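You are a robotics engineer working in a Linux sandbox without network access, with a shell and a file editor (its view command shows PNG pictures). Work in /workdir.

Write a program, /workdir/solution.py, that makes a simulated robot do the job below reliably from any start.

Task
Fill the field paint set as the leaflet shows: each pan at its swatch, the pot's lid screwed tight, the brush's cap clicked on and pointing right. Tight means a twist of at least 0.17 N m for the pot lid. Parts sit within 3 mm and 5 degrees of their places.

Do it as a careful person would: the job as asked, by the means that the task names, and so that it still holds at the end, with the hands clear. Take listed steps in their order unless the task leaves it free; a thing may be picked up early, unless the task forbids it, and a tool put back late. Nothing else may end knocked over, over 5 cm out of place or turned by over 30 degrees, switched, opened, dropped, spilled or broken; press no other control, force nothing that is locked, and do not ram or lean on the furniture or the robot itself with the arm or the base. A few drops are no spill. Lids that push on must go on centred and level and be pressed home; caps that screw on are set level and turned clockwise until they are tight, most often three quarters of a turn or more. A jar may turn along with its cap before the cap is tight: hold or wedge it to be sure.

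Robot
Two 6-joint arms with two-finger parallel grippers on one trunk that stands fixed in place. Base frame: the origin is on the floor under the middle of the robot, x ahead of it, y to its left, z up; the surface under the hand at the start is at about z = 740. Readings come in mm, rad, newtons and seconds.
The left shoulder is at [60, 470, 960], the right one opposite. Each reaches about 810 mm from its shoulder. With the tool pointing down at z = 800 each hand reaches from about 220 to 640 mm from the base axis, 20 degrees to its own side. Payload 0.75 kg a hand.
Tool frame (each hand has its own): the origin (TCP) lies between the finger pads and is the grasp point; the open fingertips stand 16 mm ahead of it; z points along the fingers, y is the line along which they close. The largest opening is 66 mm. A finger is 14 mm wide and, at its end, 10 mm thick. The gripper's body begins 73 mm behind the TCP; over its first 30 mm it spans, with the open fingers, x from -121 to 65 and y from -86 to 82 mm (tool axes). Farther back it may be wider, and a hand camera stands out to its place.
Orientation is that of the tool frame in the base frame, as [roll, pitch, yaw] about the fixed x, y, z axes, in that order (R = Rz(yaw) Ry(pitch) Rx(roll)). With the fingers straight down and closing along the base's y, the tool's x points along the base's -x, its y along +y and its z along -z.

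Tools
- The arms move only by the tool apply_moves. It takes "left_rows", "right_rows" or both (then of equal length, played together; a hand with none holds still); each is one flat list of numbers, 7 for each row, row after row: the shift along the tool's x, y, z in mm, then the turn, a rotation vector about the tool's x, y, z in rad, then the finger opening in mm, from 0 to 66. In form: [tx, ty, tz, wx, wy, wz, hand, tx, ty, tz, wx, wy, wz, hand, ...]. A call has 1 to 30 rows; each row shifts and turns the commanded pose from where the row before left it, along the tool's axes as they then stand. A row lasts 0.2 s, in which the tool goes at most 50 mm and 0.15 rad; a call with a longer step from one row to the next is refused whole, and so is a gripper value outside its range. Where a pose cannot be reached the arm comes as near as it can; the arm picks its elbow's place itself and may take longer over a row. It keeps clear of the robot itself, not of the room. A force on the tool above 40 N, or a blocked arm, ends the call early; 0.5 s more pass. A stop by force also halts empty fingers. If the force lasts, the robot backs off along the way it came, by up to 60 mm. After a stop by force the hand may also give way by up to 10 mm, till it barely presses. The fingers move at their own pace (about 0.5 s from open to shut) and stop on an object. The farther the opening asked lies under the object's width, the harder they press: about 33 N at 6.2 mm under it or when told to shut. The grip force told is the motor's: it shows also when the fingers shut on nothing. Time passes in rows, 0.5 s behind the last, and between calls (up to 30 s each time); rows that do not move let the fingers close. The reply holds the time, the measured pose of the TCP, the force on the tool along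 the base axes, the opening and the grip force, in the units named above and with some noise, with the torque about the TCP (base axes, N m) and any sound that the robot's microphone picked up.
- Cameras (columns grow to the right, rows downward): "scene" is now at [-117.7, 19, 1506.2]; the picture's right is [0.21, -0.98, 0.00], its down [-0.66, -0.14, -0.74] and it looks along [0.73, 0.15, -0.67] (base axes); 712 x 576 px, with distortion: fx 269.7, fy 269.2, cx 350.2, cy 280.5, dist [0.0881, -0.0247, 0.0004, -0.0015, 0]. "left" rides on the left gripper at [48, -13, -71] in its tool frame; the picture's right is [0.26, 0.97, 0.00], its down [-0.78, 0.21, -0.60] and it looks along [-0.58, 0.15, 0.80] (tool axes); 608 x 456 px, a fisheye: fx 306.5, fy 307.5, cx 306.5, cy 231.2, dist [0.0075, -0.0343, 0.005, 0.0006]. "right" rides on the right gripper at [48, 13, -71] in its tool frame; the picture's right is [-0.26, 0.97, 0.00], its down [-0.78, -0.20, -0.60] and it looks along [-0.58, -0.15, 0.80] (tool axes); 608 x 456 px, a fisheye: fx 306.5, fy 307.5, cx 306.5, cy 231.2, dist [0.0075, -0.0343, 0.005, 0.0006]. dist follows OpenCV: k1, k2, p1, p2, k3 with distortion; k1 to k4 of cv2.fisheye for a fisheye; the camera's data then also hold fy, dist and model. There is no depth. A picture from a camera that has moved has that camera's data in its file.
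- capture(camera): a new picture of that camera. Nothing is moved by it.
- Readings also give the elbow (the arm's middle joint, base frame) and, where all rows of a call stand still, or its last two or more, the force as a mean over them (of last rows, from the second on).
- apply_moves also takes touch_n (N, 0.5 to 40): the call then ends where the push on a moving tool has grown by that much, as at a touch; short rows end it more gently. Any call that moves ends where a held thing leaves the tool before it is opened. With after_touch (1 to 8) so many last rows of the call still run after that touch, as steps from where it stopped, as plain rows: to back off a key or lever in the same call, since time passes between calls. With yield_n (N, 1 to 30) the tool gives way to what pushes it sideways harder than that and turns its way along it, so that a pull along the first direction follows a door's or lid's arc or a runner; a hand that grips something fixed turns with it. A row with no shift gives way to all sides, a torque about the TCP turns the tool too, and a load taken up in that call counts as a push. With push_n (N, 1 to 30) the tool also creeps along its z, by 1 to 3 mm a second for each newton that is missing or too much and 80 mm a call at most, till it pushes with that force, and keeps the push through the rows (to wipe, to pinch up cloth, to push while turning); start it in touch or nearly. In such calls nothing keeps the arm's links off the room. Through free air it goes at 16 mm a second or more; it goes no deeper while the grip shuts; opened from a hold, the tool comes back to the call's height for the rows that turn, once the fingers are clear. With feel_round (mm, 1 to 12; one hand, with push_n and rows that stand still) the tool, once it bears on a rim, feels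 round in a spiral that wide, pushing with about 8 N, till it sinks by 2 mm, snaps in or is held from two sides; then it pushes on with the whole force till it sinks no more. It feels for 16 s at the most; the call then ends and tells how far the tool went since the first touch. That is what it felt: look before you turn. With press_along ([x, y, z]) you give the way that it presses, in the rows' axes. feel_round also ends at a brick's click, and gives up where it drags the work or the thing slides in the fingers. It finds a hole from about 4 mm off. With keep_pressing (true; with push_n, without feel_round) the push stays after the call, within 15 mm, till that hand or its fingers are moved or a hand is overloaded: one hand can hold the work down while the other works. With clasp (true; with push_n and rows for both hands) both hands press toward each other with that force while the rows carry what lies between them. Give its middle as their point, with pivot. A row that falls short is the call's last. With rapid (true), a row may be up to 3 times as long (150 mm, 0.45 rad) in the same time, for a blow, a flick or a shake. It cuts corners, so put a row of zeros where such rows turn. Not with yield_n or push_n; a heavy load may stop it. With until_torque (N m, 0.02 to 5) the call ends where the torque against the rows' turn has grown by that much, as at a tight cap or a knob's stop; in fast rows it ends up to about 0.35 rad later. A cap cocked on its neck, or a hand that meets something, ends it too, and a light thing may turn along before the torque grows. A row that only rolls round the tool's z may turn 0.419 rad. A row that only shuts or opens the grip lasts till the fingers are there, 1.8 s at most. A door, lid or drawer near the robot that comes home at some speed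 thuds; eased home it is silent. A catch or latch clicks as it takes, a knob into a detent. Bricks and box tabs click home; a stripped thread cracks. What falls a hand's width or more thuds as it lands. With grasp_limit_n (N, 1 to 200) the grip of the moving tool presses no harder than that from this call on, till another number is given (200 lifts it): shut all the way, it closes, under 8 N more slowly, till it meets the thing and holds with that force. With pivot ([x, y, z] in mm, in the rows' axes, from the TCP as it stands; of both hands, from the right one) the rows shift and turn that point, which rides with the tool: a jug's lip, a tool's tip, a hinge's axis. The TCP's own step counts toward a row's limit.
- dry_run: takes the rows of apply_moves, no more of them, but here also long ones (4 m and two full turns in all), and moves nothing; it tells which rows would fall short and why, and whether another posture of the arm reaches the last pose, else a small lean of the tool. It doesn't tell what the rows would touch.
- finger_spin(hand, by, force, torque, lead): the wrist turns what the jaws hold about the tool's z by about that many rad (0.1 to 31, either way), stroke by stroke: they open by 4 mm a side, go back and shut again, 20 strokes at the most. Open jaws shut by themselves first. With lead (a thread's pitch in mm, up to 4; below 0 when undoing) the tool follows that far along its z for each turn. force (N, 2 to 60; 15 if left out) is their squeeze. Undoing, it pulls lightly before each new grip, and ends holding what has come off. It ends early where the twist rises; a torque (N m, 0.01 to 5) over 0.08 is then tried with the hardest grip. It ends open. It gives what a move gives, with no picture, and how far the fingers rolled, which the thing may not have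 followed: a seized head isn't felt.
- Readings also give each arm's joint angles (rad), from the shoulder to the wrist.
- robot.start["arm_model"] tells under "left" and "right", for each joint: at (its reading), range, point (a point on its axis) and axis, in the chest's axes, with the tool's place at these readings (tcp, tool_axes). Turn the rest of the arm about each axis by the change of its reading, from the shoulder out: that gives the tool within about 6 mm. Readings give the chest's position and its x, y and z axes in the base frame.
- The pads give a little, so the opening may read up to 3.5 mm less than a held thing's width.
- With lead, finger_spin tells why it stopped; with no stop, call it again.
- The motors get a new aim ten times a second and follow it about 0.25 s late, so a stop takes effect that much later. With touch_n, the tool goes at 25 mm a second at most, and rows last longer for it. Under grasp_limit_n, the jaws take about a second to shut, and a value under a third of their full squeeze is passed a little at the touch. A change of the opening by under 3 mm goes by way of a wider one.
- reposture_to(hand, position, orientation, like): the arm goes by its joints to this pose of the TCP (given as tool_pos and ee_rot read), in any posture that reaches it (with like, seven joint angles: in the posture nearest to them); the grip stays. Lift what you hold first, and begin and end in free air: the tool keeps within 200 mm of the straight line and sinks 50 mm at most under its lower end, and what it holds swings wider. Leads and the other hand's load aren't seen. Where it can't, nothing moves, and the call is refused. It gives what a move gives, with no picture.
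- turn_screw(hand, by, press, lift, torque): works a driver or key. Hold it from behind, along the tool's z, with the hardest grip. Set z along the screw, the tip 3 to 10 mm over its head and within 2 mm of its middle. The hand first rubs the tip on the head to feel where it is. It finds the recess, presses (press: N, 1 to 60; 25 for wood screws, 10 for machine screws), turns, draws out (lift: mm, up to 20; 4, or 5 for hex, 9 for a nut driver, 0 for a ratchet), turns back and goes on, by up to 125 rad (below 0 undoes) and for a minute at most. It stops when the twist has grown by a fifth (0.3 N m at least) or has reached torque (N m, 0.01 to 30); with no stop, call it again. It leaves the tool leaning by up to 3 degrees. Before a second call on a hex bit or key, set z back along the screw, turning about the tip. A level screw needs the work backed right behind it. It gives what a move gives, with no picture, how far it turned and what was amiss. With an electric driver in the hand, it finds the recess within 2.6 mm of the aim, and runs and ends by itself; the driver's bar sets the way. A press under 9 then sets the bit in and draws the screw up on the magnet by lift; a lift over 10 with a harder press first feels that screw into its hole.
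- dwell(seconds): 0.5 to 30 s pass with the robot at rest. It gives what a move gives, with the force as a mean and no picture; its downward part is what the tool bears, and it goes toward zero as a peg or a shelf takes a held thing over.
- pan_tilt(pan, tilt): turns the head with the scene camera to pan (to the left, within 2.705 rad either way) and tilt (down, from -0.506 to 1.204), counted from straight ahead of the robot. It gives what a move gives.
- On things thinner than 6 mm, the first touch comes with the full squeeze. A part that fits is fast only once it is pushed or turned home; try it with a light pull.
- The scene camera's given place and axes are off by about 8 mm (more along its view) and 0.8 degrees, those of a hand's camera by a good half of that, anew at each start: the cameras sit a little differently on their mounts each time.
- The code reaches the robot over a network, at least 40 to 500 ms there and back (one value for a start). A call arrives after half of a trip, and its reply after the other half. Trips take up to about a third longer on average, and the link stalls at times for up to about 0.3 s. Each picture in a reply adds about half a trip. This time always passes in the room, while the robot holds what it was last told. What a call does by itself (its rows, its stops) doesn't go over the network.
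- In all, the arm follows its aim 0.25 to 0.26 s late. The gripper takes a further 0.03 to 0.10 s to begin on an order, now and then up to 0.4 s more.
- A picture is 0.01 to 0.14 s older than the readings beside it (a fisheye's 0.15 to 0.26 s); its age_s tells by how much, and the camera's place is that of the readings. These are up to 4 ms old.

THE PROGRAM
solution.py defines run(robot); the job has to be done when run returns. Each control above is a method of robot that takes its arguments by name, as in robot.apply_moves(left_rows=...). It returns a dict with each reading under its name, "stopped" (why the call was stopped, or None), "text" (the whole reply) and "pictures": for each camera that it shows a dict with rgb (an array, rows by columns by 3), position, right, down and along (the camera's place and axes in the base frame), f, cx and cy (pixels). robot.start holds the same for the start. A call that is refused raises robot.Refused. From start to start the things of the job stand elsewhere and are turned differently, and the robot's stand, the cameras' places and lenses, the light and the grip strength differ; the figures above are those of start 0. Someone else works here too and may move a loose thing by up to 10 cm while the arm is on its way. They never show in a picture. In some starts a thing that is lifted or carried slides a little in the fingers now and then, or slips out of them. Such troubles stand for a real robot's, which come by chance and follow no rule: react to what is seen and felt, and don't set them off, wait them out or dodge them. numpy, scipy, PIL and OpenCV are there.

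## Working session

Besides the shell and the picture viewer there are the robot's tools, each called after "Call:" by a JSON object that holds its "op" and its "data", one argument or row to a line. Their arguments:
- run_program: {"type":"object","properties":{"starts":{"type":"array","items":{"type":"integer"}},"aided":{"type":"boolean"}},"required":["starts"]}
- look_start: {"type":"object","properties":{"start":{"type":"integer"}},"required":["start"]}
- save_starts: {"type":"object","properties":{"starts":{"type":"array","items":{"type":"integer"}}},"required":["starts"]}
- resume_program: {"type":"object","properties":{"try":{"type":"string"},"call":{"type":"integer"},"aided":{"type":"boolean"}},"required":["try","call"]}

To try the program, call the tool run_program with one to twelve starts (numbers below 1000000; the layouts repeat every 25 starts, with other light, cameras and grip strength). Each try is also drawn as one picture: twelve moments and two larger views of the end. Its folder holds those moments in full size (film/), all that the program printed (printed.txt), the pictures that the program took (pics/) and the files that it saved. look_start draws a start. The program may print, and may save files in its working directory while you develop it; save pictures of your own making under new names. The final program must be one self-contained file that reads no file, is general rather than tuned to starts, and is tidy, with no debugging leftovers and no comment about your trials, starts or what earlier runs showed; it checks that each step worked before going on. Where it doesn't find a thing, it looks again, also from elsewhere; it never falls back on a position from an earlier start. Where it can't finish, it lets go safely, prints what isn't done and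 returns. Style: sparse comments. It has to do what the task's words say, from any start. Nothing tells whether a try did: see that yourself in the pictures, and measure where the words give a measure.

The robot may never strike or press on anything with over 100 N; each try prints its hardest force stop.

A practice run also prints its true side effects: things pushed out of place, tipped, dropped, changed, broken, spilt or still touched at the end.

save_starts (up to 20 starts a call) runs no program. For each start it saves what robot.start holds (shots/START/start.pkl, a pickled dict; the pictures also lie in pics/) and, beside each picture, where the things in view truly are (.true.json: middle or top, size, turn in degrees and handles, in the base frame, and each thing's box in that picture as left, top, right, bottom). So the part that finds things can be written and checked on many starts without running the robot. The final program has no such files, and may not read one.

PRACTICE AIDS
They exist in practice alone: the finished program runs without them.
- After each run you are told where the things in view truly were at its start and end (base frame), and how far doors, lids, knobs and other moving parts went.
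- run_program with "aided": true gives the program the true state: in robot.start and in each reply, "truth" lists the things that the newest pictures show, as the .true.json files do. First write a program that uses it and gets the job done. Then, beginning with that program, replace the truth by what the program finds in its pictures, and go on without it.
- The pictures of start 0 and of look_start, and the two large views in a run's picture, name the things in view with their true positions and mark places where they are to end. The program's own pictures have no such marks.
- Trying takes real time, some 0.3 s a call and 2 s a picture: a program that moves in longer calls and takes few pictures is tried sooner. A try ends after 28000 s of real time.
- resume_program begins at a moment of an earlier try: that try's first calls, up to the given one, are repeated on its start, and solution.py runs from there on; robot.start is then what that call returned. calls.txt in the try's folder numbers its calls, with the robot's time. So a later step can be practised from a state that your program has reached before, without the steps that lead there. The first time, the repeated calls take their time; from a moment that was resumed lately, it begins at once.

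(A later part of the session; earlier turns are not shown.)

```bash
cd /workdir/dev; cat src/g_job.py
```

```text
# ---------------------------------------------------------------- the job

SPOTS = grid_of(x=range(240, 661, 30), y=range(-420, 481, 30), z=[MAT_Z + 10])[:, :3]
MIDDLE = np.array([400.0, 0, MAT_Z])
# Swing, lean and roll in degrees, and distance, of the views from which an arm is calibrated.
SURVEY = [(0, 0, 0, 260), (50, 10, 10, 210), (-50, 15, -10, 210), (0, 25, 0, 170), (20, -5, -15, 190)]
INSET = 2.2
SQUEEZE = 14.0
TIGHT = 0.215
SIDE_GRIP = frame((14, 0, -6), pointing(0, np.pi / 2))
STANDOFF = frame((0, 0, -100))


class Job:
    def __init__(self, robot):
        self.arms = [Arm(robot, side) for side in ('left', 'right')]
        self.scene = Scene(self.arms)
        self.sightings, self.searches, self.goal = [], -1, None

    # moving

    def move(self, arm, *poses, **options):
        self.goal = poses[-1]
        arm.go(*poses, **options)
        if arm.stopped:
            raise Trouble(f'the {arm.side} arm was stopped: {arm.stopped}')
        if arm.load and not arm.holding:
            raise Trouble(f'the {arm.load.name} slipped from the hand')

    def way_to(self, arm, goal):
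        """Up, across at the least height at which hand and load are clear, and down."""
        start, best = arm.pose, (-np.inf, [])
        for height in max(start[2, 3], goal[2, 3]) + np.arange(0, 121, 15):
            up, over = (raised(pose, height - pose[2, 3]) for pose in (start, goal))
            q = arm.postures(up)[0] if height > start[2, 3] + 1 else arm.q + arm.offset
            if np.isnan(q).any() or not arm.reaches(over):
                continue
            hands = arm.chain.pose(arm.path(q, over, 12))
            points = [hand_points(hands, max(arm.width, arm.opening))]
            if arm.load:
                points.append(np.array([carry(hand @ arm.load.held, arm.load.hull) for hand in hands]))
            clear = min(12, self.scene.clearances(np.hstack(points).reshape(-1, 3)).min())
            if clear > best[0] + 1:
                best = clear, [pose for pose, end in ((up, start), (over, goal)) if pose[2, 3] > end[2, 3] + 4]
            if clear == 12:
                break
        return best[1] + [goal]

    def travel(self, arm, goal, alone=True):
        if alone:
            self.park(self.other(arm))
        self.move(arm, *self.way_to(arm, goal), pace=24 if arm.load else 36, rest=2)

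    def other(self, arm):
        return self.arms[arm is self.arms[0]]

    def park(self, arm):
        if not alike(arm.pose, arm.home, 40, 0.3):
            self.move(arm, *self.way_to(arm, arm.home), rest=0)

    def aim(self, arm, pose, sideways, upward=3.0):
        """Comes down to a pose, and again if it is missed by more than is allowed."""
        for attempt in range(5):
            self.move(arm, *[raised(pose, 6)] * (attempt > 0), pose, pace=8)
            miss = (arm.pose[:3, 3] - pose[:3, 3]) / (1 + 0.1 * attempt)
            say('    aim', arm.pose[:3, 3] - pose[:3, 3], rotvec(arm.pose @ inv(pose)) / DEG)  #dev
            if norm(miss[:2]) < sideways and abs(miss[2]) < upward:
                break

    # looking

    def look(self, arm):
        view = arm.look()
        if arm.load:
            self.see_load(view)
        return view

    def lookouts(self, arms, near, earlier=()):
        """Views of the table, outward from a point, till all of it has been shown."""
        self.searches += 1
        swing, spots, last = (0, 40 * DEG, -40 * DEG)[self.searches % 3], SPOTS, None
        for view in earlier:
            spots = spots[~view.shows(spots)]
        while len(spots):
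            gain = (norm(spots[:, None] - spots, axis=2) < 100).sum(1)
            worth = np.array([np.log(gain) - norm(spots - near, axis=1) / 150 + 0.7 * (arm is last)
                              - np.maximum(0, -spots[:, 1] * arm.outward / 40) for arm in arms])
            which, best = np.unravel_index(worth.argmax(), worth.shape)
            if gain.max() < 5:
                return
            last, spot = arms[which], spots[best]
            spots = spots[norm(spots - spot, axis=1) > 45]
            pose = last.viewpoint(spot, 230, swing)
            if pose is not None:
                self.travel(last, pose)
                view = self.look(last)
                spots = spots[~view.shows(spots)] if len(spots) else spots
                yield view

    def calibrate(self, arm, album):
        """Learns how the arm and its camera truly stand from several views of the base, which go into the album."""
        views = []
        for swing, lean, roll, distance in SURVEY:
            point = self.scene.base[:3, 3] + (0, 20 * arm.outward, 0)
            pose = arm.viewpoint(point, distance, swing * arm.outward * DEG, lean * DEG, roll * arm.outward * DEG)
            if pose is not None:
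                self.travel(arm, pose)
                views.append(arm.look())
        if len(views) < 3 or not arm.find_fingers(views):
            return False
        album += views
        fits = [(view, find_base(view, self.scene.base)) for view in (arm.view(v.picture, v.q, v.width) for v in views)]
        fresh = [(arm, view.q, inv(view.pose) @ fit.pose) for view, fit in fits if fit]
        self.sightings += fresh
        if len(fresh) < 3:
            return False
        calibrate(self.arms, self.sightings)
        say('calib', len(fresh), arm.offset / DEG)  #dev
        self.scene.base = arm.chain.pose(fresh[-1][1] + arm.offset) @ arm.mount @ fresh[-1][2]
        return True

    def set_up(self):
        scene, views = self.scene, []
        for arm in self.arms:
            for _ in range(3):
                if scene.base is None:
                    self.seek_base([arm])
                if self.calibrate(arm, views):
                    break
                scene.base = None
            else:
                raise Trouble(f'the {arm.side} arm could not be calibrated')
        views = [view.arm.view(view.picture, view.q, view.width) for view in views]
        for view in chain(views, self.lookouts(self.arms, MIDDLE, views)):
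            self.notice(view, [thing for thing in scene.things if thing.seen_from > 220])
            say('missing', [t.name for t in scene.things if t.pose is None])  #dev
            if all(thing.pose is not None for thing in scene.things):
                break
        scene.note_furniture()

    def see_base(self, view):
        scene = self.scene
        guess = None if scene.base is None else flat(*scene.base[:2, 3], BASE_Z, yaw_of(scene.base))
        fit = find_base(view, guess, [thing for thing in scene.standing() if thing.placed])
        if fit:
            say('    base', fit.pose[:3, 3], yaw_of(fit.pose) / DEG, tilt_of(fit.pose) / DEG, float(fit.share), fit.support)  #dev
            scene.move_base(fit.pose)
        return fit is not None

    def seek_base(self, arms):
        near = MIDDLE if self.scene.base is None else self.scene.base[:3, 3]
        if not any(self.see_base(view) for view in self.lookouts(arms, near)):
            raise Trouble('the base was not found')

    def notice(self, view, things):
        """Looks for loose things; a nearer sighting, or a plain one elsewhere, replaces the last."""
        scene = self.scene
        for thing in sorted(things, key=lambda thing: thing is scene.eraser):
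            fit = None if thing.placed else thing.find(view, scene.base)
            if fit and not scene.covered(thing, fit.pose):
                elsewhere = thing.pose is not None and apart(fit.pose, thing.pose) > 25
                nearer = norm(view.eye - fit.pose[:3, 3]) < thing.seen_from
                if fit.share > min(0.9, thing.share) if elsewhere else nearer:
                    thing.update(fit, view)
        if scene.eraser in scene.standing() and scene.covered(scene.eraser, scene.eraser.pose):
            scene.eraser.lose()

    def spot(self, view, thing):
        """Finds a thing where it was, or else anywhere in the picture."""
        fit = thing.settle(view, thing.pose, self.scene.base, thing.pose[2, 3] - thing.size[2] / 2)
        say('    spot', thing.name, fit.pose[:3, 3], yaw_of(fit.pose) / DEG, tilt_of(fit.pose) / DEG, float(fit.share), float(fit.seen))  #dev
        if thing.accepts(view, fit) or fit.share > 0.85 and fit.seen > 0.7 and alike(fit.pose, thing.pose, 8, np.pi):
            thing.update(fit, view)
        else:
            thing.lose()
            self.notice(view, [thing])

    def seek(self, thing):
        say('  seek', thing.name)  #dev
        for view in self.lookouts(self.arms, MIDDLE if thing.last_seen is None else thing.last_seen):
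            self.see_base(view)
            self.notice(view, [thing])
            if thing.pose is not None:
                return
        raise Trouble(f'the {thing.name} was not found')

    def see_load(self, view, *guesses):
        """Finds how the hand holds its load, and blanks the load out of the view."""
        thing = view.arm.load
        fit = max((thing.fit_in_hand(view, held) for held in guesses or [thing.held]), key=lambda fit: fit.quality)
        step = inv(view.hand) @ fit.pose @ inv(thing.held)  #dev
        say('    held', step[:3, 3], rotvec(step) / DEG, float(fit.share), float(fit.seen), view.call)  #dev
        note('held', name=thing.name, pose=fit.pose, prior=view.hand @ thing.held)  #dev
        if fit.share < 0.55:
            raise Trouble(f'the {thing.name} was not made out in the hand')
        thing.held = inv(view.hand) @ fit.pose
        view.free = view.without([carry(fit.pose, thing.solid)], 4)

    def sits(self, view, thing):
        """Whether the picture shows the thing in its place."""
        seat = self.scene.base @ thing.seat
        fits = [thing.fit(view, seat @ outcome, thing.leeway, (5, 4, 3, 2, 2)) for outcome in thing.outcomes()]
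        fit = max(fits, key=lambda fit: fit.quality + 0.04 * thing.fits_in(inv(seat) @ fit.pose))
        off = inv(seat) @ fit.pose
        say('  sits', thing.name, off[:3, 3], rotvec(off) / DEG, float(fit.share), float(fit.seen), view.call)  #dev
        note('sits', name=thing.name, pose=fit.pose, prior=seat)  #dev
        thing.pose, thing.last_seen = fit.pose, fit.pose[:3, 3]
        thing.placed = fit.share > thing.clarity and fit.seen > 0.4 and thing.fits_in(off)
        return thing.placed

    # handling

    def hover_over(self, thing):
        """Brings a hand over a thing, till a look from there changes nothing in the plan."""
        scene, looked = self.scene, None
        for _ in range(6):
            if thing.pose is None:
                self.seek(thing)
            if thing is scene.cap and not thing.mouth_seen:
                self.find_mouth()
            cost, arm, grip, rest = scene.plan(thing)
            if cost > HOPELESS:
                thing.lose()
                raise Trouble(f'no way was found to bring the {thing.name} to its place')
            say('  plan', thing.name, arm.side, cost, 'lean', slant(grip) / DEG, 'skew', thing.skew(grip), rest if rest is None else rest[:2, 3])  #dev
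            hover = raised(thing.pose @ grip, HOVER)
            if arm is looked and alike(arm.pose, hover, 14, 0.17):
                return arm, grip, rest
            arm.opening = OPEN
            self.travel(arm, hover)
            view = arm.look()
            if on_base(scene.base, thing.pose):
                self.see_base(view)
            self.spot(view, thing)
            self.notice(view, [other for other in scene.pans if other is not thing])
            looked = None if thing.pose is None else arm
        raise Trouble(f'the {thing.name} was not seen at rest')

    def take(self, arm, thing, grip):
        goal, width = thing.pose @ grip, thing.widths(grip)
        arm.opening = min(OPEN, thing.spans(grip) + PLAY)
        self.move(arm, raised(goal, thing.size[2] - thing.bite + 8), pace=14, rest=0)
        self.move(arm, goal, pace=6, touching=True)
        if arm.pose[2, 3] < goal[2, 3] + 5 and (apart(arm.pose, goal) > 2 or abs(arm.pose[2, 3] - goal[2, 3]) > 1.3):
            self.move(arm, raised(goal, 6), pace=8, rest=0)
            self.aim(arm, goal, 2, 1.3)
        say('    at grip', (inv(goal) @ arm.pose)[:3, 3], arm.pose[2, 3] - goal[2, 3], arm.force)  #dev
        if arm.pose[2, 3] > goal[2, 3] + 3:
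            raise Trouble(f'the fingers did not get down beside the {thing.name}')
        arm.grip(width - SQUEEZE)
        say('    width', arm.width, float(width))  #dev
        if not width - thing.give < arm.width < thing.spans(grip) + 2:
            raise Trouble(f'the fingers did not close on the {thing.name}')
        found = inv(arm.pose) @ thing.pose
        arm.load, thing.held, thing.placed = thing, thing.squared(found), False
        if thing is self.scene.cap and in_groove(self.scene.base, thing.pose):
            self.move(arm, shifted(arm.pose, self.scene.base[:3, :3] @ (32, 0, 1)), pace=4, touching=True)
        self.move(arm, raised(arm.pose, 25), pace=12, rest=2)
        self.see_load(arm.look(), thing.held, *[found] * int(thing.skew(grip) > 0.1))

    def release(self, arm):
        """Opens the fingers a little, lifts them clear and opens them wide."""
        thing, arm.load = arm.load, None
        opening = thing.widths(inv(thing.held)) + thing.let_go
        thing.pose, thing.held = arm.pose @ thing.held, None
        arm.grip(max(opening, arm.width + thing.let_go))
        self.move(arm, raised(arm.pose, thing.size[2] - thing.bite + 8), pace=10, rest=0)
        arm.opening = OPEN
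        self.move(arm, raised(arm.pose, 20), rest=2)

    def set_down(self, arm, rest=None):
        thing = arm.load
        grip = inv(thing.held)
        if rest is None or self.scene.taking(arm, thing, rest, grip[None])[0] > 30:
            rest = min((self.scene.stopover(thing, arm, grip[None], np.zeros(1), second)
                        for second in self.arms), key=lambda o: o[0])[2]
        if rest is None:
            rest = thing.pose
        say('  set down', thing.name, rest[:3, 3], yaw_of(rest) / DEG)  #dev
        self.travel(arm, raised(rest @ grip, HOVER))
        self.move(arm, raised(rest @ grip, 3), pace=10)
        self.move(arm, raised(rest @ grip, -0.5), pace=3, touching=True)
        self.release(arm)
        thing.pose = rest
        self.spot(arm.look(), thing)

    def line_up(self, arm):
        """Brings the load over its place, till a look from there changes nothing. Gives its way in, or None."""
        scene, thing, looked = self.scene, arm.load, False
        for _ in range(5):
            costs, choices = scene.seating(arm, thing, inv(thing.held)[None], from_here=True)
            if costs[0] > HOPELESS / 2:
                break
            thing.turned, way = choices[0]
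            hover = self.hand_for(thing, thing.waiting(way))
            if looked and alike(arm.pose, hover, 10, 0.15):
                return way
            self.travel(arm, hover)
            looked = self.see_base(self.look(arm))
            if not looked:
                self.seek_base([arm])
< truncated lines 304-396 >
...['name'].split()[-1]} {t['centre']} y{t['yaw']:.0f} t{t['tilt']}" for t in T if any(n in t['name'] for n in names))  #dev

    def inspect(self, arm, *things):
        """Looks from where the hand is for the base, and for the things in their places."""
        view = arm.look()
        view.free, free = view.without([carry(thing.pose, thing.solid) for thing in things], 4), view.free
        found = self.see_base(view)
        view.free = free
        return all([self.sits(view, thing) for thing in things]) and found

    def over_lid(self, arm):
        """Looks at the lid from above with the wrist wound back. Gives the pose that grips it."""
        lid = self.scene.lid

        def grip():
            return arm.wound_back(flat(*lid.pose[:3, 3]) @ lid.grip(0))

        arm.opening = OPEN
        for _ in range(3):
            self.travel(arm, raised(grip(), 30))
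            if self.inspect(arm, lid) and apart(arm.pose, grip()) < 10:
                return grip()
        raise Trouble('the lid was not seen on the pot')

    def heard(self, arm):  #dev
        return arm.reply.get('heard', '')  #dev

    def run_down(self):
        """Turns the lid down its thread stroke by stroke, pressing the pot lightly into its hollow."""
        scene, lid = self.scene, self.scene.lid
        arm = min(self.arms, key=lambda arm: scene.seating(arm, lid, lid.grip(0)[None])[0][0])
        met = False
        for _ in range(5):
            grip = self.over_lid(arm)
            height = carry(inv(scene.base @ lid.seat), lid.pose[:3, 3])[2]
            say('   height', height)  #dev
            if height < 0.7 + met:
                lid.fast = True
                return
            arm.opening = lid.size[0] + PLAY
            self.move(arm, raised(grip, 12), pace=12, rest=0)
            self.aim(arm, grip, 1.2, 1.3)
            arm.grip(lid.size[0] - SQUEEZE)
            if not arm.holding:
                raise Trouble('the fingers did not close on the lid')
            arm.roll(0, 1, rest=4, push_n=10, keep_pressing=True)
            arm.roll(2 * WRIST_TURN, 0.2, until_torque=0.1, push_n=10)
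            say('    twist', arm.force, arm.moment, self.tru(arm, 'pot'))  #dev
            met = bool(arm.stopped)
            if met and 'torque' not in arm.stopped:
                raise Trouble(f'the {arm.side} arm was stopped: {arm.stopped}')
            self.move(arm, arm.pose, touching=True)
            arm.grip(lid.size[0] + PLAY)
            self.move(arm, raised(arm.pose, 20), pace=10, rest=0)

    def meeting(self, arm, holder):
        """The pose, aslant, in which one hand can hold the pot's side while the other turns the lid."""
        poses = np.array([frame((x, y, z), turn(UP * (aside - 90 * holder.outward) * DEG) @ turn((0, 45 * DEG, 0)))
                          for x, y, z, aside in product((350, 410, 470), range(-80, 81, 40), (830, 860), (-15, 0, 15))])
        costs = sum(self.scene.effort(who, poses @ grip, OPEN)
                    for who, grip in ((holder, SIDE_GRIP), (holder, SIDE_GRIP @ STANDOFF), (arm, arm.load.grip(0))))
        say('  meeting', poses[costs.argmin()][:3, 3], costs.min())  #dev
        return poses[costs.argmin()]

    def tighten(self, arm):
        """The other hand holds the pot's body while this one twists the lid tight."""
        pot, holder = arm.load, self.other(arm)
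        meeting = self.meeting(arm, holder)
        starts = np.array([meeting @ flat(0, 0, 0, heading * DEG) @ pot.grip(0) for heading in (120, 90, 60, 30)])
        self.travel(arm, starts[np.nanargmax(arm.room_to_roll(starts))])
        self.look(arm)
        grip = frame((arm.pose @ pot.held)[:3, 3], meeting[:3, :3]) @ SIDE_GRIP
        holder.opening = OPEN
        self.travel(holder, grip @ STANDOFF, alone=False)
        try:
            self.move(holder, grip @ frame((0, 0, -42)), pace=16, rest=0)
            self.move(holder, grip, pace=8)
            holder.grip(pot.size[0] - SQUEEZE)
            say('    holder', (inv(grip) @ holder.pose)[:3, 3], holder.width, holder.force, self.tru(holder, 'pot'))  #dev
            if not pot.size[0] - Pot.give < holder.width < pot.size[0] + 1:
                raise Trouble('the fingers did not close on the pot')
            twists = [0.0]
            while len(twists) < 16 and not pot.fast:
                arm.roll(0.14, 0.08, rest=2)
                twists.append(-arm.pose[:3, 2] @ arm.moment)
                say('    wring', twists[-1], arm.reply[arm.side + '_gripper_force'], arm.reply[holder.side + '_gripper_force'], arm.reply[holder.side + '_gripper_width'], self.tru(arm, 'pot'), self.heard(arm))  #dev
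                if arm.stopped:
                    raise Trouble(f'the {arm.side} arm was stopped: {arm.stopped}')
                pot.fast = np.mean(twists[-2:]) > TIGHT
        finally:
            holder.grip(OPEN)
            holder.go(grip @ STANDOFF, pace=16)

    def hold_base(self, arm):
        """Presses the base onto the mat with shut fingers, behind the groove's closed end."""
        scene = self.scene
        holds = np.array([frame((x, GROOVE_Y + 2, 0), pointing(heading, lean))
                          for x, heading, lean in product((-98, -80), np.arange(16) * np.pi / 8, (0, 10 * DEG))])
        crowding = np.exp((hand_points(holds, 0)[..., 0].max(1) + 25) / 8)
        hold = scene.base @ holds[(scene.effort(arm, raised(scene.base, 12) @ holds, 0) + crowding).argmin()]
        arm.opening = 0.0
        self.travel(arm, raised(hold, 30))
        self.move(arm, raised(hold, 4), pace=8, rest=0)
        self.move(arm, raised(hold, -9), pace=3, touching=True)
        say('    hold', carry(inv(scene.base), arm.pose[:3, 3]), arm.force, self.tru(arm, 'base'))  #dev
        if abs(self.headroom(arm.pose, 0)) > 4:
            raise Trouble('the base could not be held')

    def click_on(self):
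        """One hand holds the base while the other pushes the cap along the groove till it snaps."""
        scene, cap = self.scene, self.scene.cap

        def behind(x, y=0.0, z=0.0):
            """Shut fingers just above the base and behind the cap, when that is x from its place."""
            return scene.base @ cap.seat @ frame((cap.size[0] / 2 + 7 + x, y, z + 1), pointing(np.pi, 10 * DEG))

        stroke = np.array([behind(40, 0, 20), behind(-15, 0, 20)])
        arm = min(self.arms, key=lambda arm: scene.effort(arm, stroke, 0).sum())
        holder = self.other(arm)
        self.hold_base(holder)
        arm.opening = OPEN
        self.travel(arm, behind(-10, 0, 60), alone=False)
        self.inspect(arm, scene.brush, cap)
        if not (scene.brush.placed and cap.placed):
            raise Trouble('the cap was not seen in line with the brush')
        gap = carry(inv(scene.base @ cap.seat), cap.pose[:3, 3])[0]
        arm.opening = 0.0
        self.move(arm, behind(gap + 9, 0, 40), behind(gap + 9, 0, 15), pace=10, rest=0)
        self.aim(arm, behind(gap + 9), 1.5, 1.0)
        trim, arm.sounds = np.zeros(2), ''
        for x in [x for x in (16, 8) if x < gap + 9] + list(range(3, -24, -2)):
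            self.move(arm, behind(x, *trim), pace=3, touching=True)
            off = (arm.pose - behind(0))[:3, 3] @ scene.base[:3, :3]
            say('    push', x, off, trim, arm.force @ scene.base[:3, :3], self.tru(arm, 'brush', 'base'), arm.sounds)  #dev
            trim = np.clip(trim - 0.6 * off[1:], -6, 6)
            if 'snap' in arm.sounds or norm(arm.force) > 31:
                break
        self.move(arm, behind(off[0] + 12), behind(off[0] + 20, 0, 35), pace=8, rest=0)
        cap.fast = 'snap' in arm.sounds
        self.move(holder, raised(holder.pose, 30), pace=10)
        arm.opening = holder.opening = OPEN
        if not cap.fast:
            raise Trouble('the cap did not snap on')

    def look_closely(self, point, angles):
        """A near view of a point, by the arm and from the heading and lean that come easiest."""
        options = []
        for arm in self.arms:
            poses = np.array([arm.facing(point, distance, pointing(*angle))
                              for angle, distance in product(angles, (135, 150))])
            costs = self.scene.effort(arm, poses, OPEN) + arm.detour(poses) + [0, 0.5] * len(angles)
            options.append((costs.min(), arm, poses[costs.argmin()]))
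        cost, arm, pose = min(options, key=lambda option: option[0])
        if cost > HOPELESS:
            raise Trouble(f'no hand can look closely at {point.round()}')
        arm.opening = OPEN
        self.travel(arm, pose)
        return arm.look()

    def find_mouth(self):
        """Looks at the cap along its length to tell its mouth from its shut end."""
        cap = self.scene.cap
        for _ in range(3):
            if cap.pose is None:
                self.seek(cap)
            headings = [yaw_of(cap.pose) + end + aside for end, aside in product((0, np.pi), (0, -0.3, 0.3))]
            view = self.look_closely(cap.pose[:3, 3], [(heading, 30 * DEG) for heading in headings])
            self.spot(view, cap)
            toward = None if cap.pose is None else unit(carry(inv(cap.pose), view.eye))[0]
            if toward is not None and abs(toward) > 0.5:
                if cap.shows_mouth(view, np.sign(toward)) == (toward > 0):
                    cap.pose = cap.pose @ flat(0, 0, 0, np.pi)
                cap.mouth_seen = True
                return
        raise Trouble("the cap's mouth was not made out")

    def bring(self, thing):
        """One go at a thing: it ends in its place, or lies where it is easier to take."""
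        scene = self.scene
        arm, grip, rest = self.hover_over(thing)
        self.take(arm, thing, grip)
        if isinstance(thing, ShutPot) and not thing.fast:
            self.tighten(arm)
        put = {scene.lid: self.cover, scene.brush: self.lay, scene.cap: self.slide_on}.get(thing, self.insert)
        for _ in range(3 * (rest is None and (thing is not scene.cap or scene.brush.placed))):
            way = self.line_up(arm)
            if way is None:
                thing.misses[arm.side] += 1
                break
            put(arm, way)
            if not arm.load:
                if not thing.placed:
                    self.inspect(arm, thing)
                return
        self.set_down(arm, rest)

    def recover(self):
        """Frees both hands and lifts them clear."""
        for arm in self.arms:
            thing = arm.load
            if thing and arm.holding:
                try:
                    self.move(arm, raised(arm.pose, 20), pace=10)
                    self.set_down(arm)
                except Trouble as trouble:
                    print(trouble)
            if arm.load:
                thing.last_seen, arm.load = arm.pose[:3, 3], None
                thing.lose()
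            if arm.pose[2, 3] < BASE_Z + 50:
                arm.grip(arm.width + 6)
                arm.go(raised(arm.pose, 35), pace=12)
            arm.opening = OPEN

    def work_on(self, thing):
        """The next step toward a thing's place; a brush that has left its own is first freed of the cap."""
        scene = self.scene
        fasten = {scene.lid: self.run_down, scene.cap: self.click_on}.get(thing)
        if thing in (scene.brush, scene.cap) and not scene.brush.placed:
            capped = scene.cap in scene.standing() and in_groove(scene.base, scene.cap.pose)
            self.bring(scene.cap if capped else scene.brush)
        elif thing.placed and fasten:
            fasten()
        else:
            self.bring(thing)

    def place(self, thing):
        for _ in range(8):
            if thing.done:
                break
            say('==', thing.name)  #dev
            try:
                self.work_on(thing)
            except Trouble as trouble:
                say('  TROUBLE', trouble)  #dev
                thing.trouble = trouble
                self.scene.shunned.append(self.goal)
                self.recover()
        self.scene.shunned.clear()
        return thing.done

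    def fill(self):
        """Puts in, in the leaflet's order, whatever is not yet in."""
        scene = self.scene
        for thing in scene.pans + [scene.eraser, scene.plate]:
            self.place(thing)
        if self.place(scene.pot) and scene.lid in scene.things and self.place(scene.lid):
            scene.pot = scene.join(scene.pot, ShutPot())
            self.place(scene.pot)
        if self.place(scene.brush) and scene.cap in scene.things and self.place(scene.cap):
            scene.brush = scene.join(scene.brush, CappedBrush())

    def check(self):
        """Looks the set over from near by; what is not seen in its place from any of three sides counts as out."""
        scene = self.scene
        doubtful = [thing for thing in scene.things if thing.placed]
        while doubtful:
            thing = doubtful[0]
            for heading in (0, 55, -55):
                group = [other.pose[:3, 3] for other in doubtful
                         if apart(other.pose, thing.pose) < (10 if heading else 75)]
                angles = [((heading + aside) * DEG, lean * DEG)
                          for aside, lean in product((0, 20, -20), (0, 12, 24, 36))]
                view = self.look_closely(np.mean(group, 0), angles)
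                if self.see_base(view):
                    doubtful = [other for other in doubtful if not self.confirms(view, other)]
                else:
                    self.seek_base([view.arm])
                if thing not in doubtful:
                    break
            else:
                thing.placed = False
                doubtful.remove(thing)

    def confirms(self, view, thing):
        free, pose = view.free, thing.pose
        if norm(view.eye - pose[:3, 3]) > 168:
            return False
        tall = [other for other in self.scene.standing(thing) if other.size[2] > 20 and apart(other.pose, pose) > 10]
        view.free = view.without([carry(other.pose, other.solid) for other in tall])
        sits = self.sits(view, thing)
        view.free, thing.placed, thing.pose = free, True, thing.pose if sits else pose
        return sits

    def withdraw(self):
        self.recover()
        for arm in self.arms:
            try:
                self.park(arm)
            except Trouble as trouble:
                print(trouble)


def run(robot):
    job = Job(robot)
    try:
        job.set_up()
        for _ in range(3):
            job.fill()
            if any(thing.placed for thing in job.scene.things):
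                job.check()
            if all(thing.done for thing in job.scene.things):
                break
    except Trouble as trouble:
        print(trouble)
    job.withdraw()
    undone = [thing for thing in job.scene.things if not thing.done]
    for thing in undone:
        state = thing.fastening if thing.placed else 'in its place'
        print(f'Not done: the {thing.name} is not {state}.', thing.trouble or '')
    if not undone:
        print('The paint set is filled.')
```

```bash
cd /workdir/dev; sed -n 300,400p src/g_job.py; grep -n "class Brush" -A75 src/e_things.py
```

```text
            self.travel(arm, hover)
            looked = self.see_base(self.look(arm))
            if not looked:
                self.seek_base([arm])
        return None

    def hand_for(self, thing, pose):
        """The hand's pose that gives its load this pose in the base."""
        return self.scene.base @ pose @ thing.turned @ inv(thing.held)

    def load_pose(self, arm):
        return inv(self.scene.base) @ arm.pose @ arm.load.held @ inv(arm.load.turned)

    def headroom(self, hand, opening):
        """How far the hand's lowest point is above the base's top."""
        return carry(inv(self.scene.base), hand_points(hand[None], opening)[0])[:, 2].min()

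    def insert(self, arm, way):
        """Dips a corner of the load into its hollow, slides that against the walls and lets go."""
        thing = arm.load
        self.aim(arm, self.hand_for(thing, thing.tipped(way, INSET, -2)), 1.5)
        home, inward = carry(thing.tipped(way, 0, DEPTH), thing.corner(way)), np.r_[way, -1]

        def goal(pose, beyond):
            hand = self.hand_for(thing, pose)
            hand = raised(hand, max(0, 1 - self.headroom(hand, arm.width)))
            return shifted(hand, self.scene.base[:3, :3] @ (beyond * inward))

        def dip(pose, beyond, pace):
            """Presses on beyond a pose. Gives what the corner then lacks toward the two walls and the floor."""
            self.move(arm, goal(pose, beyond), pace=pace, touching=True)
            say('    dip', (home - carry(self.load_pose(arm), thing.corner(way))) * inward, arm.force, self.headroom(arm.pose, arm.width))  #dev
            return (home - carry(self.load_pose(arm), thing.corner(way))) * inward

        for press in (0, 2):
            if dip(thing.tipped(way, INSET, 3.5), UP * press, 3)[2] < 2.6:
                break
        slid = thing.tipped(way, 0, 4.3)
        # A shoulder that turns back against its friction would lift the corner out.
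        for deeper in (0, 1.5, 3):
            beyond = np.array([1.2, 1.2, press / 2 + deeper])
            if not arm.raises_shoulder(goal(slid, beyond)):
                break
        say('    deeper', deeper)  #dev
        for _ in range(3):
            lack = dip(slid, beyond, 1.5)
            more = np.clip(lack + (0.4, 0.4, -np.clip(lack[:2].max(), 1.2, 2.2)), 0, (2, 2, 1.5))
            if more.max() < 0.3:
                break
            beyond += more
        if (lack < (1.7, 1.7, 2.8)).all():
            self.release(arm)
        else:
            self.move(arm, raised(arm.pose, 15), pace=10)

    def lay(self, arm, way):
        """Lets the brush roll into its groove from just above it."""
        thing = arm.load
        hand = self.hand_for(thing, thing.arrival(way))
        lowest = self.headroom(hand, arm.width)
        self.aim(arm, raised(hand, 3 - lowest), 1.2)
        self.move(arm, raised(hand, 0.5 - lowest), pace=2, touching=True)
        say('    lay', self.load_pose(arm)[:3, 3], rotvec(self.load_pose(arm)) / DEG)  #dev
        self.release(arm)

    def cover(self, arm, way):
        """Sets the lid level on the pot's neck; where it bears on the rim it is drawn to the middle."""
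        lid = arm.load
        on_neck = lid.arrival(way)
        self.aim(arm, self.hand_for(lid, raised(on_neck, 7)), 1.0, 2.0)
        shift = np.array([0, 0, 0.5])
        for _ in range(4):
            self.move(arm, self.hand_for(lid, shifted(on_neck, shift)), pace=2, touching=True)
            miss = self.load_pose(arm)[:3, 3] - on_neck[:3, 3]
            say('    cover', miss, arm.force, self.tru(arm, 'pot'))  #dev
            if miss[2] < 2.3:
                self.release(arm)
                return
            shift[:2] -= 1.5 * unit(miss[:2])
        self.move(arm, raised(arm.pose, 15), pace=10)

    def slide_on(self, arm, way):
        """Dips the cap's mouth into the groove ahead of the bristles and slides it over them."""
        cap, trim = arm.load, np.zeros(3)
        self.aim(arm, self.hand_for(cap, raised(cap.dipped(cap.slide[0]), 8)), 1.2)
        for gap in cap.slide:
            self.move(arm, self.hand_for(cap, shifted(cap.dipped(gap), trim)), pace=3, touching=True)
            miss = carry(self.load_pose(arm) - cap.dipped(gap), cap.mouth)
            say('    slide', gap, miss, trim, self.tru(arm, 'brush', 'base'))  #dev
            trim = np.clip(trim - miss * (0, 0.6, 0.7), -4, 4)
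        self.release(arm)
        say('    slid', self.tru(arm, 'brush', 'base'))  #dev
        cap.placed = True

    def tru(self, arm, *names):  #dev
        T = arm.reply.get('truth') or []; T = T['things'] if isinstance(T, dict) else T  #dev
        return ' | '.join(f"{t['name'].split()[-1]} {t['centre']} y{t['yaw']:.0f} t{t['tilt']}" for t in T if any(n in t['name'] for n in names))  #dev

    def inspect(self, arm, *things):
        """Looks from where the hand is for the base, and for the things in their places."""
        view = arm.look()
436:class Brush(Rod):
437-    """Its pose is that of the handle's middle, with x toward the bristles."""
438-    name, size, likeness = 'brush', np.array([70.0, 12.0, 12.0]), 2 * np.pi
439-    seat, holds, tint = flat(GROOVE_END + 35, GROOVE_Y, 6 - DEPTH), (0, 7, 13), (0.5, 0, -0.5)
440-    handle = drum((-35, 4.1), (-33.3, 5.7), (34.4, 5.7), (35, 5.1), axis=0)
441-    head = drum((36, 4), (48, 4), (62, 2.75), (68, 2.75), (81, 0.8), axis=0)
442-    solid = np.vstack([handle, head])
443-
444-    def arrival(self, way):
445-        return shifted(self.seat, (4, 0, 7))
446-
447-    def outcomes(self):
448-        return [frame((x, 0, 0)) for x in np.arange(-5, 11, 2.5)]
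449-
450-    def fits_in(self, off):
451-        return -2 < off[0, 3] < 9 and abs(off[1, 3]) < 2.2 and off[2, 3] < 1.5 and tilt_of(off) < 5 * DEG
452-
453-    def edges(self, eye):
454-        handle, head = self.tube_edges(self.handle, eye, self.tint), outline(self.head, eye)
455-        behind_head = (handle[:, 0] > 34) & (eye[0] > 45)
456-        return np.vstack([handle[~behind_head], head[(head[:, 0] > 42) & (head[:, 0] < 70)]])
457-
458-    @staticmethod
459-    def feature(plan):
460-        return np.clip(plan[..., 2] - plan[..., 0], 0.15, 0.5)
461-
462-    @staticmethod
463-    def pattern(x, y):
464-        return contrast((abs(x) < 35) & (abs(y) < 5.5), (abs(x) < 41) & (abs(y) < 12))
465-
466-    def looks_right(self, view, pose):
467-        hue, saturation, _ = colours_at(view, pose, x=range(-30, 31, 5))
468-        return np.mean((abs(hue - 220) < 35) & (saturation > 0.15)) > 0.8
469-
470-
471-class Cap(Rod):
472-    """Its x runs from the mouth to the shut end."""
473-    name, size = 'cap', np.array([54.0, 12.0, 12.0])
474-    seat, holds, fastening = shifted(Brush.seat, (62, 0, 0)), (0, 20), 'clicked on'
475-    mouth, slide = np.array([-27.0, 0, 0]), (56, 56, 50, 42, 34, 26)
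476-    tint, clarity, mouth_seen = (-0.35, 0, 0.65), 0.45, False
477-    solid = drum((-27.05, 5.62), (25, 5.62), (26.4, 4.9), (27.05, 3.4), axis=0)
478-
479-    def dipped(self, gap):
480-        """Its pose in the base, gap short of its place, with the mouth in the groove and the shut end raised."""
481-        return self.seat @ frame(self.mouth + (gap, 0, -0.5), turn((0, -5 * DEG, 0))) @ frame(-self.mouth)
482-
483-    def stations(self, way):
484-        return [self.dipped(self.slide[0]), self.dipped(self.slide[-1]), self.waiting(way)]
485-
486-    def waiting(self, way):
487-        return shifted(self.seat, (-40, 0, 45))
488-
489-    def outcomes(self):
490-        return [frame((x, 0, 0)) for x in range(0, 37, 3)]
491-
492-    def fits_in(self, off):
493-        return -3 < off[0, 3] < 38 and norm(off[1:3, 3]) < 3 and tilt_of(off) < 6 * DEG
494-
495-    def meets(self, scene):
496-        return [self, scene.brush]
497-
498-    def lose(self):
499-        super().lose()
500-        self.mouth_seen = False
501-
502-    def shows_mouth(self, view, end):
503-        """Whether the end at +1 or -1 along x is dark and uneven, as the opening is."""
504-        face = colours_at(view, self.pose, x=[27 * end], y=np.linspace(-3, 3, 9), z=np.linspace(-2.5, 2.5, 9))[2]
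505-        tube = colours_at(view, self.pose, x=range(-20, 21, 5), y=(-4, -2, 0, 2, 4), z=[4])[2]
506-        dark, bright = np.percentile(face, (10, 90))
507-        say('mouth', float(dark ** 2 / bright / np.median(tube)))  #dev
508-        return dark ** 2 < 0.37 * bright * np.median(tube)
509-
510-    def edges(self, eye):
511-        return self.tube_edges(self.solid, eye, self.tint)
```

```bash
cd /workdir/dev; grep -n "class Cap(" -A130 src/e_things.py | tail -135; cat v2.py; cat sub.py; cat x12.py; cat hooks.py
```

```text
471:class Cap(Rod):
472-    """Its x runs from the mouth to the shut end."""
473-    name, size = 'cap', np.array([54.0, 12.0, 12.0])
474-    seat, holds, fastening = shifted(Brush.seat, (62, 0, 0)), (0, 20), 'clicked on'
475-    mouth, slide = np.array([-27.0, 0, 0]), (56, 56, 50, 42, 34, 26)
476-    tint, clarity, mouth_seen = (-0.35, 0, 0.65), 0.45, False
477-    solid = drum((-27.05, 5.62), (25, 5.62), (26.4, 4.9), (27.05, 3.4), axis=0)
478-
479-    def dipped(self, gap):
480-        """Its pose in the base, gap short of its place, with the mouth in the groove and the shut end raised."""
481-        return self.seat @ frame(self.mouth + (gap, 0, -0.5), turn((0, -5 * DEG, 0))) @ frame(-self.mouth)
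482-
483-    def stations(self, way):
484-        return [self.dipped(self.slide[0]), self.dipped(self.slide[-1]), self.waiting(way)]
485-
486-    def waiting(self, way):
487-        return shifted(self.seat, (-40, 0, 45))
488-
489-    def outcomes(self):
490-        return [frame((x, 0, 0)) for x in range(0, 37, 3)]
491-
492-    def fits_in(self, off):
493-        return -3 < off[0, 3] < 38 and norm(off[1:3, 3]) < 3 and tilt_of(off) < 6 * DEG
494-
495-    def meets(self, scene):
496-        return [self, scene.brush]
497-
498-    def lose(self):
499-        super().lose()
500-        self.mouth_seen = False
501-
502-    def shows_mouth(self, view, end):
503-        """Whether the end at +1 or -1 along x is dark and uneven, as the opening is."""
504-        face = colours_at(view, self.pose, x=[27 * end], y=np.linspace(-3, 3, 9), z=np.linspace(-2.5, 2.5, 9))[2]
505-        tube = colours_at(view, self.pose, x=range(-20, 21, 5), y=(-4, -2, 0, 2, 4), z=[4])[2]
506-        dark, bright = np.percentile(face, (10, 90))
507-        say('mouth', float(dark ** 2 / bright / np.median(tube)))  #dev
508-        return dark ** 2 < 0.37 * bright * np.median(tube)
509-
510-    def edges(self, eye):
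511-        return self.tube_edges(self.solid, eye, self.tint)
512-
513-    @staticmethod
514-    def feature(plan):
515-        return np.clip(plan[..., 1] - plan[..., 2], 0.5, 1.0)
516-
517-    @staticmethod
518-    def pattern(x, y):
519-        return contrast((abs(x) < 26) & (abs(y) < 5.5), (abs(x) < 33) & (abs(y) < 12))
520-
521-    def looks_right(self, view, pose):
522-        hue, saturation, _ = colours_at(view, pose, x=range(-21, 22, 3), y=(-3, 0, 3))
523-        return ((abs(hue - 45) < 15) & (saturation > 0.45)).reshape(3, -1).any(0).mean() > 0.8
524-
525-
526-class CappedBrush(Brush):
527-    """The brush with its cap clicked on."""
528-    top, clarity = frame((62, 0, 0)), 0.6
529-    solid = np.vstack([Brush.handle, carry(top, Cap.solid)])
530-
531-    def arrival(self, way):
532-        return shifted(self.seat, (2, 0, 7))
533-
534-    def edges(self, eye):
535-        edges = self.tube_edges(self.solid, eye, Brush.tint)
536-        edges[edges[:, 0] > 35, 6:] = Cap.tint
537-        return edges
from t31 import *
def test(th,v,B):
    seat=B@th.seat
    fs=[th.fit(v,seat@o,th.leeway,(5,4,3,2,2)) for o in th.outcomes()]
    f=max(fs,key=lambda f:f.quality+0.04*th.fits_in(inv(seat)@f.pose)); off=inv(seat)@f.pose
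    return off[:3,3],rotvec(off)/DEG,round(f.share,2),bool(th.fits_in(off))
for d in sorted(sum((glob.glob(f'/workdir/runs/{a}_*') for a in sys.argv[1:]),[])):
    R=Run(d.split('/')[-1])
    for n,kw in [(n,kw) for n,kw in R.notes('sits') if kw['name']=='cap']:
        v=R.view(n); B=kw['prior']@inv(Cap.seat)
        T=things(R.log['calls'][n-1][2]); tb=T['paint set base']; a=tb['yaw']*DEG
        x=(np.array(T['pocket brush']['centre'][:2])-tb['centre'][:2])@[np.cos(a),np.sin(a)]-37.5
        print(d[-12:],'true %.1f'%x,T['pocket brush']['tilt'],*test(Brush(),v,B),'| cap',T['brush cap']['tilt'],*test(Cap(),v,B))
import json
from PIL import Image
for n in ('552_right','628_right','583_right'):
    P='/workdir/runs/031_start220/pics/'+n
    p=json.load(open(P+'.json')); p['rgb']=np.array(Image.open(P+'.png').convert('RGB')); v=View(p,Arm.stated(p))
    fill=[Pan(c) for c in HUES]+[Eraser(),Plate(),ShutPot()]
    g=base_from_swatches(v,*swatch_rows(v)[0],fill); e=filled_edges(v,g,fill); B=Fit(v,lambda eye:e,g,(10,10,10,.05,.05,.05),(6,4,3,2,2)).pose
    print(n,*test(Brush(),v,B),'| cap',*test(Cap(),v,B))
def sub(path, old, new):
    s=open(path).read(); assert s.count(old)==1,(path,old,s.count(old)); open(path,'w').write(s.replace(old,new))
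A,B,C,D,E,F,G=['/workdir/dev/src/'+n+'.py' for n in ('a_geometry','b_view','c_arm','d_base','e_things','f_scene','g_job')]
_seek=Job.seek
def seek(self,thing,n=[0]):
    n[0]+=1
    if n[0]>10: raise RuntimeError('too many seeks')
    _seek(self,thing)
Job.seek=seek
_rec=Job.recover
def recover(self,n=[0]):
    n[0]+=1
    if n[0]>12: raise RuntimeError('too many troubles')
    _rec(self)
Job.recover=recover
run=logged(run)
import pickle as _pickle, time as _time, traceback as _traceback
np.set_printoptions(precision=2, suppress=True, linewidth=200)
LOG = {'calls': [], 'notes': []}
_t0 = _time.time()
_out = None


def say(*a):
    global _out
    if _out is None:
        _out = open('log.txt', 'w')
    print('%3d %4.0fs' % (len(LOG['calls']), _time.time() - _t0), *[('%.2f' % v if isinstance(v, float) else v) for v in a], file=_out, flush=True)


class Spy:
    def __init__(self, robot):
        self.robot, self.start, self.Refused = robot, robot.start, robot.Refused
        LOG['start'] = self.light(robot.start)

    @staticmethod
    def light(r):
        r = dict(r)
        r['pictures'] = {k: {a: b for a, b in p.items() if a != 'rgb'} for k, p in (r.get('pictures') or {}).items()}
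        return r

    def __getattr__(self, name):
        def call(**kw):
            t = _time.time()
            try:
                r = getattr(self.robot, name)(**kw)
            except self.Refused as e:
                say('REFUSED', name, e)
                raise
            LOG['calls'].append((name, kw, self.light(r), _time.time() - t))
            if r.get('stopped'):
                say('STOPPED', name, r['stopped'])
            return r
        return call


def note(kind, **kw):
    LOG['notes'].append((len(LOG['calls']), kind, kw))


def _arm_note(self, kind, **kw):
    note(kind, side=self.side, q=self.q.copy(), way=self.way.copy(), command=self.command.copy(), offset=self.offset.copy(), force=self.force, **kw)


Arm.note = _arm_note
_look = Arm.look


def _logged_look(self):
    v = _look(self)
    v.call = len(LOG['calls'])
    note('view', side=self.side, q=self.q.copy(), width=self.width, offset=self.offset.copy(), mount=self.mount.copy())
    return v


Arm.look = _logged_look


def logged(f):
    def run(robot):
        try:
            f(Spy(robot))
        except Exception:
            say(_traceback.format_exc())
            print(_traceback.format_exc()[-600:])
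        finally:
            say('end')
            _pickle.dump(LOG, open('log.pkl', 'wb'))
    return run


def restore(robot, name, call):
    """Rebuilds the job as it was at a call of an earlier try."""
    import glob
    log = _pickle.load(open(glob.glob(f'/workdir/runs/{name}*')[0] + '/log.pkl', 'rb'))
    now, robot.start = robot.start, log['start']
    LOG['start'] = log['start']
    job = Job(robot)
    for arm in job.arms:
        view = [kw for n, k, kw in log['notes'] if k == 'view' and kw['side'] == arm.side and n <= call][-1]
        go = [kw for n, k, kw in log['notes'] if k == 'go' and kw['side'] == arm.side and n <= call][-1]
        arm.offset = [kw for n, k, kw in log['notes'] if k == 'go' and kw['side'] == arm.side][-1]['offset']
        arm.mount = [kw for n, k, kw in log['notes'] if k == 'view' and kw['side'] == arm.side][-1]['mount']
        arm.command, arm.way, arm.doubt = go['command'], go['way'], 0.35
        arm.opening = [c[1][arm.side + '_rows'][-1] for c in log['calls'][:call] if arm.side + '_rows' in c[1]][-1]
        arm.read(now)
    states = [kw for n, k, kw in log['notes'] if k == 'scene' and n <= call]
    if states:
        state = states[-1]
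        job.scene.base, job.scene.mat, job.scene.fixtures = state['base'], state['mat'], state['fixtures']
        if 'lid' not in state['things']:
            job.scene.pot = job.scene.join(job.scene.pot, ShutPot())
        if 'cap' not in state['things']:
            job.scene.brush = job.scene.join(job.scene.brush, CappedBrush())
        for thing in job.scene.things:
            thing.__dict__.update(state['things'][thing.name])
        for arm, load in zip(job.arms, state['loads']):
            arm.load = next((t for t in job.scene.things if t.name == load), None)
    return job


def _snapshot(job):
    s = job.scene
    note('scene', base=s.base, mat=s.mat, fixtures=list(s.fixtures), loads=[a.load and a.load.name for a in job.arms],
         things={t.name: {k: getattr(t, k) for k in ('pose', 'held', 'last_seen', 'placed', 'fast', 'seen_from', 'turned', 'mouth_seen') if hasattr(t, k)} for t in s.things})


_move = Job.move


def _logged_move(self, *a, **k):
    _snapshot(self)
    return _move(self, *a, **k)


Job.move = _logged_move
```

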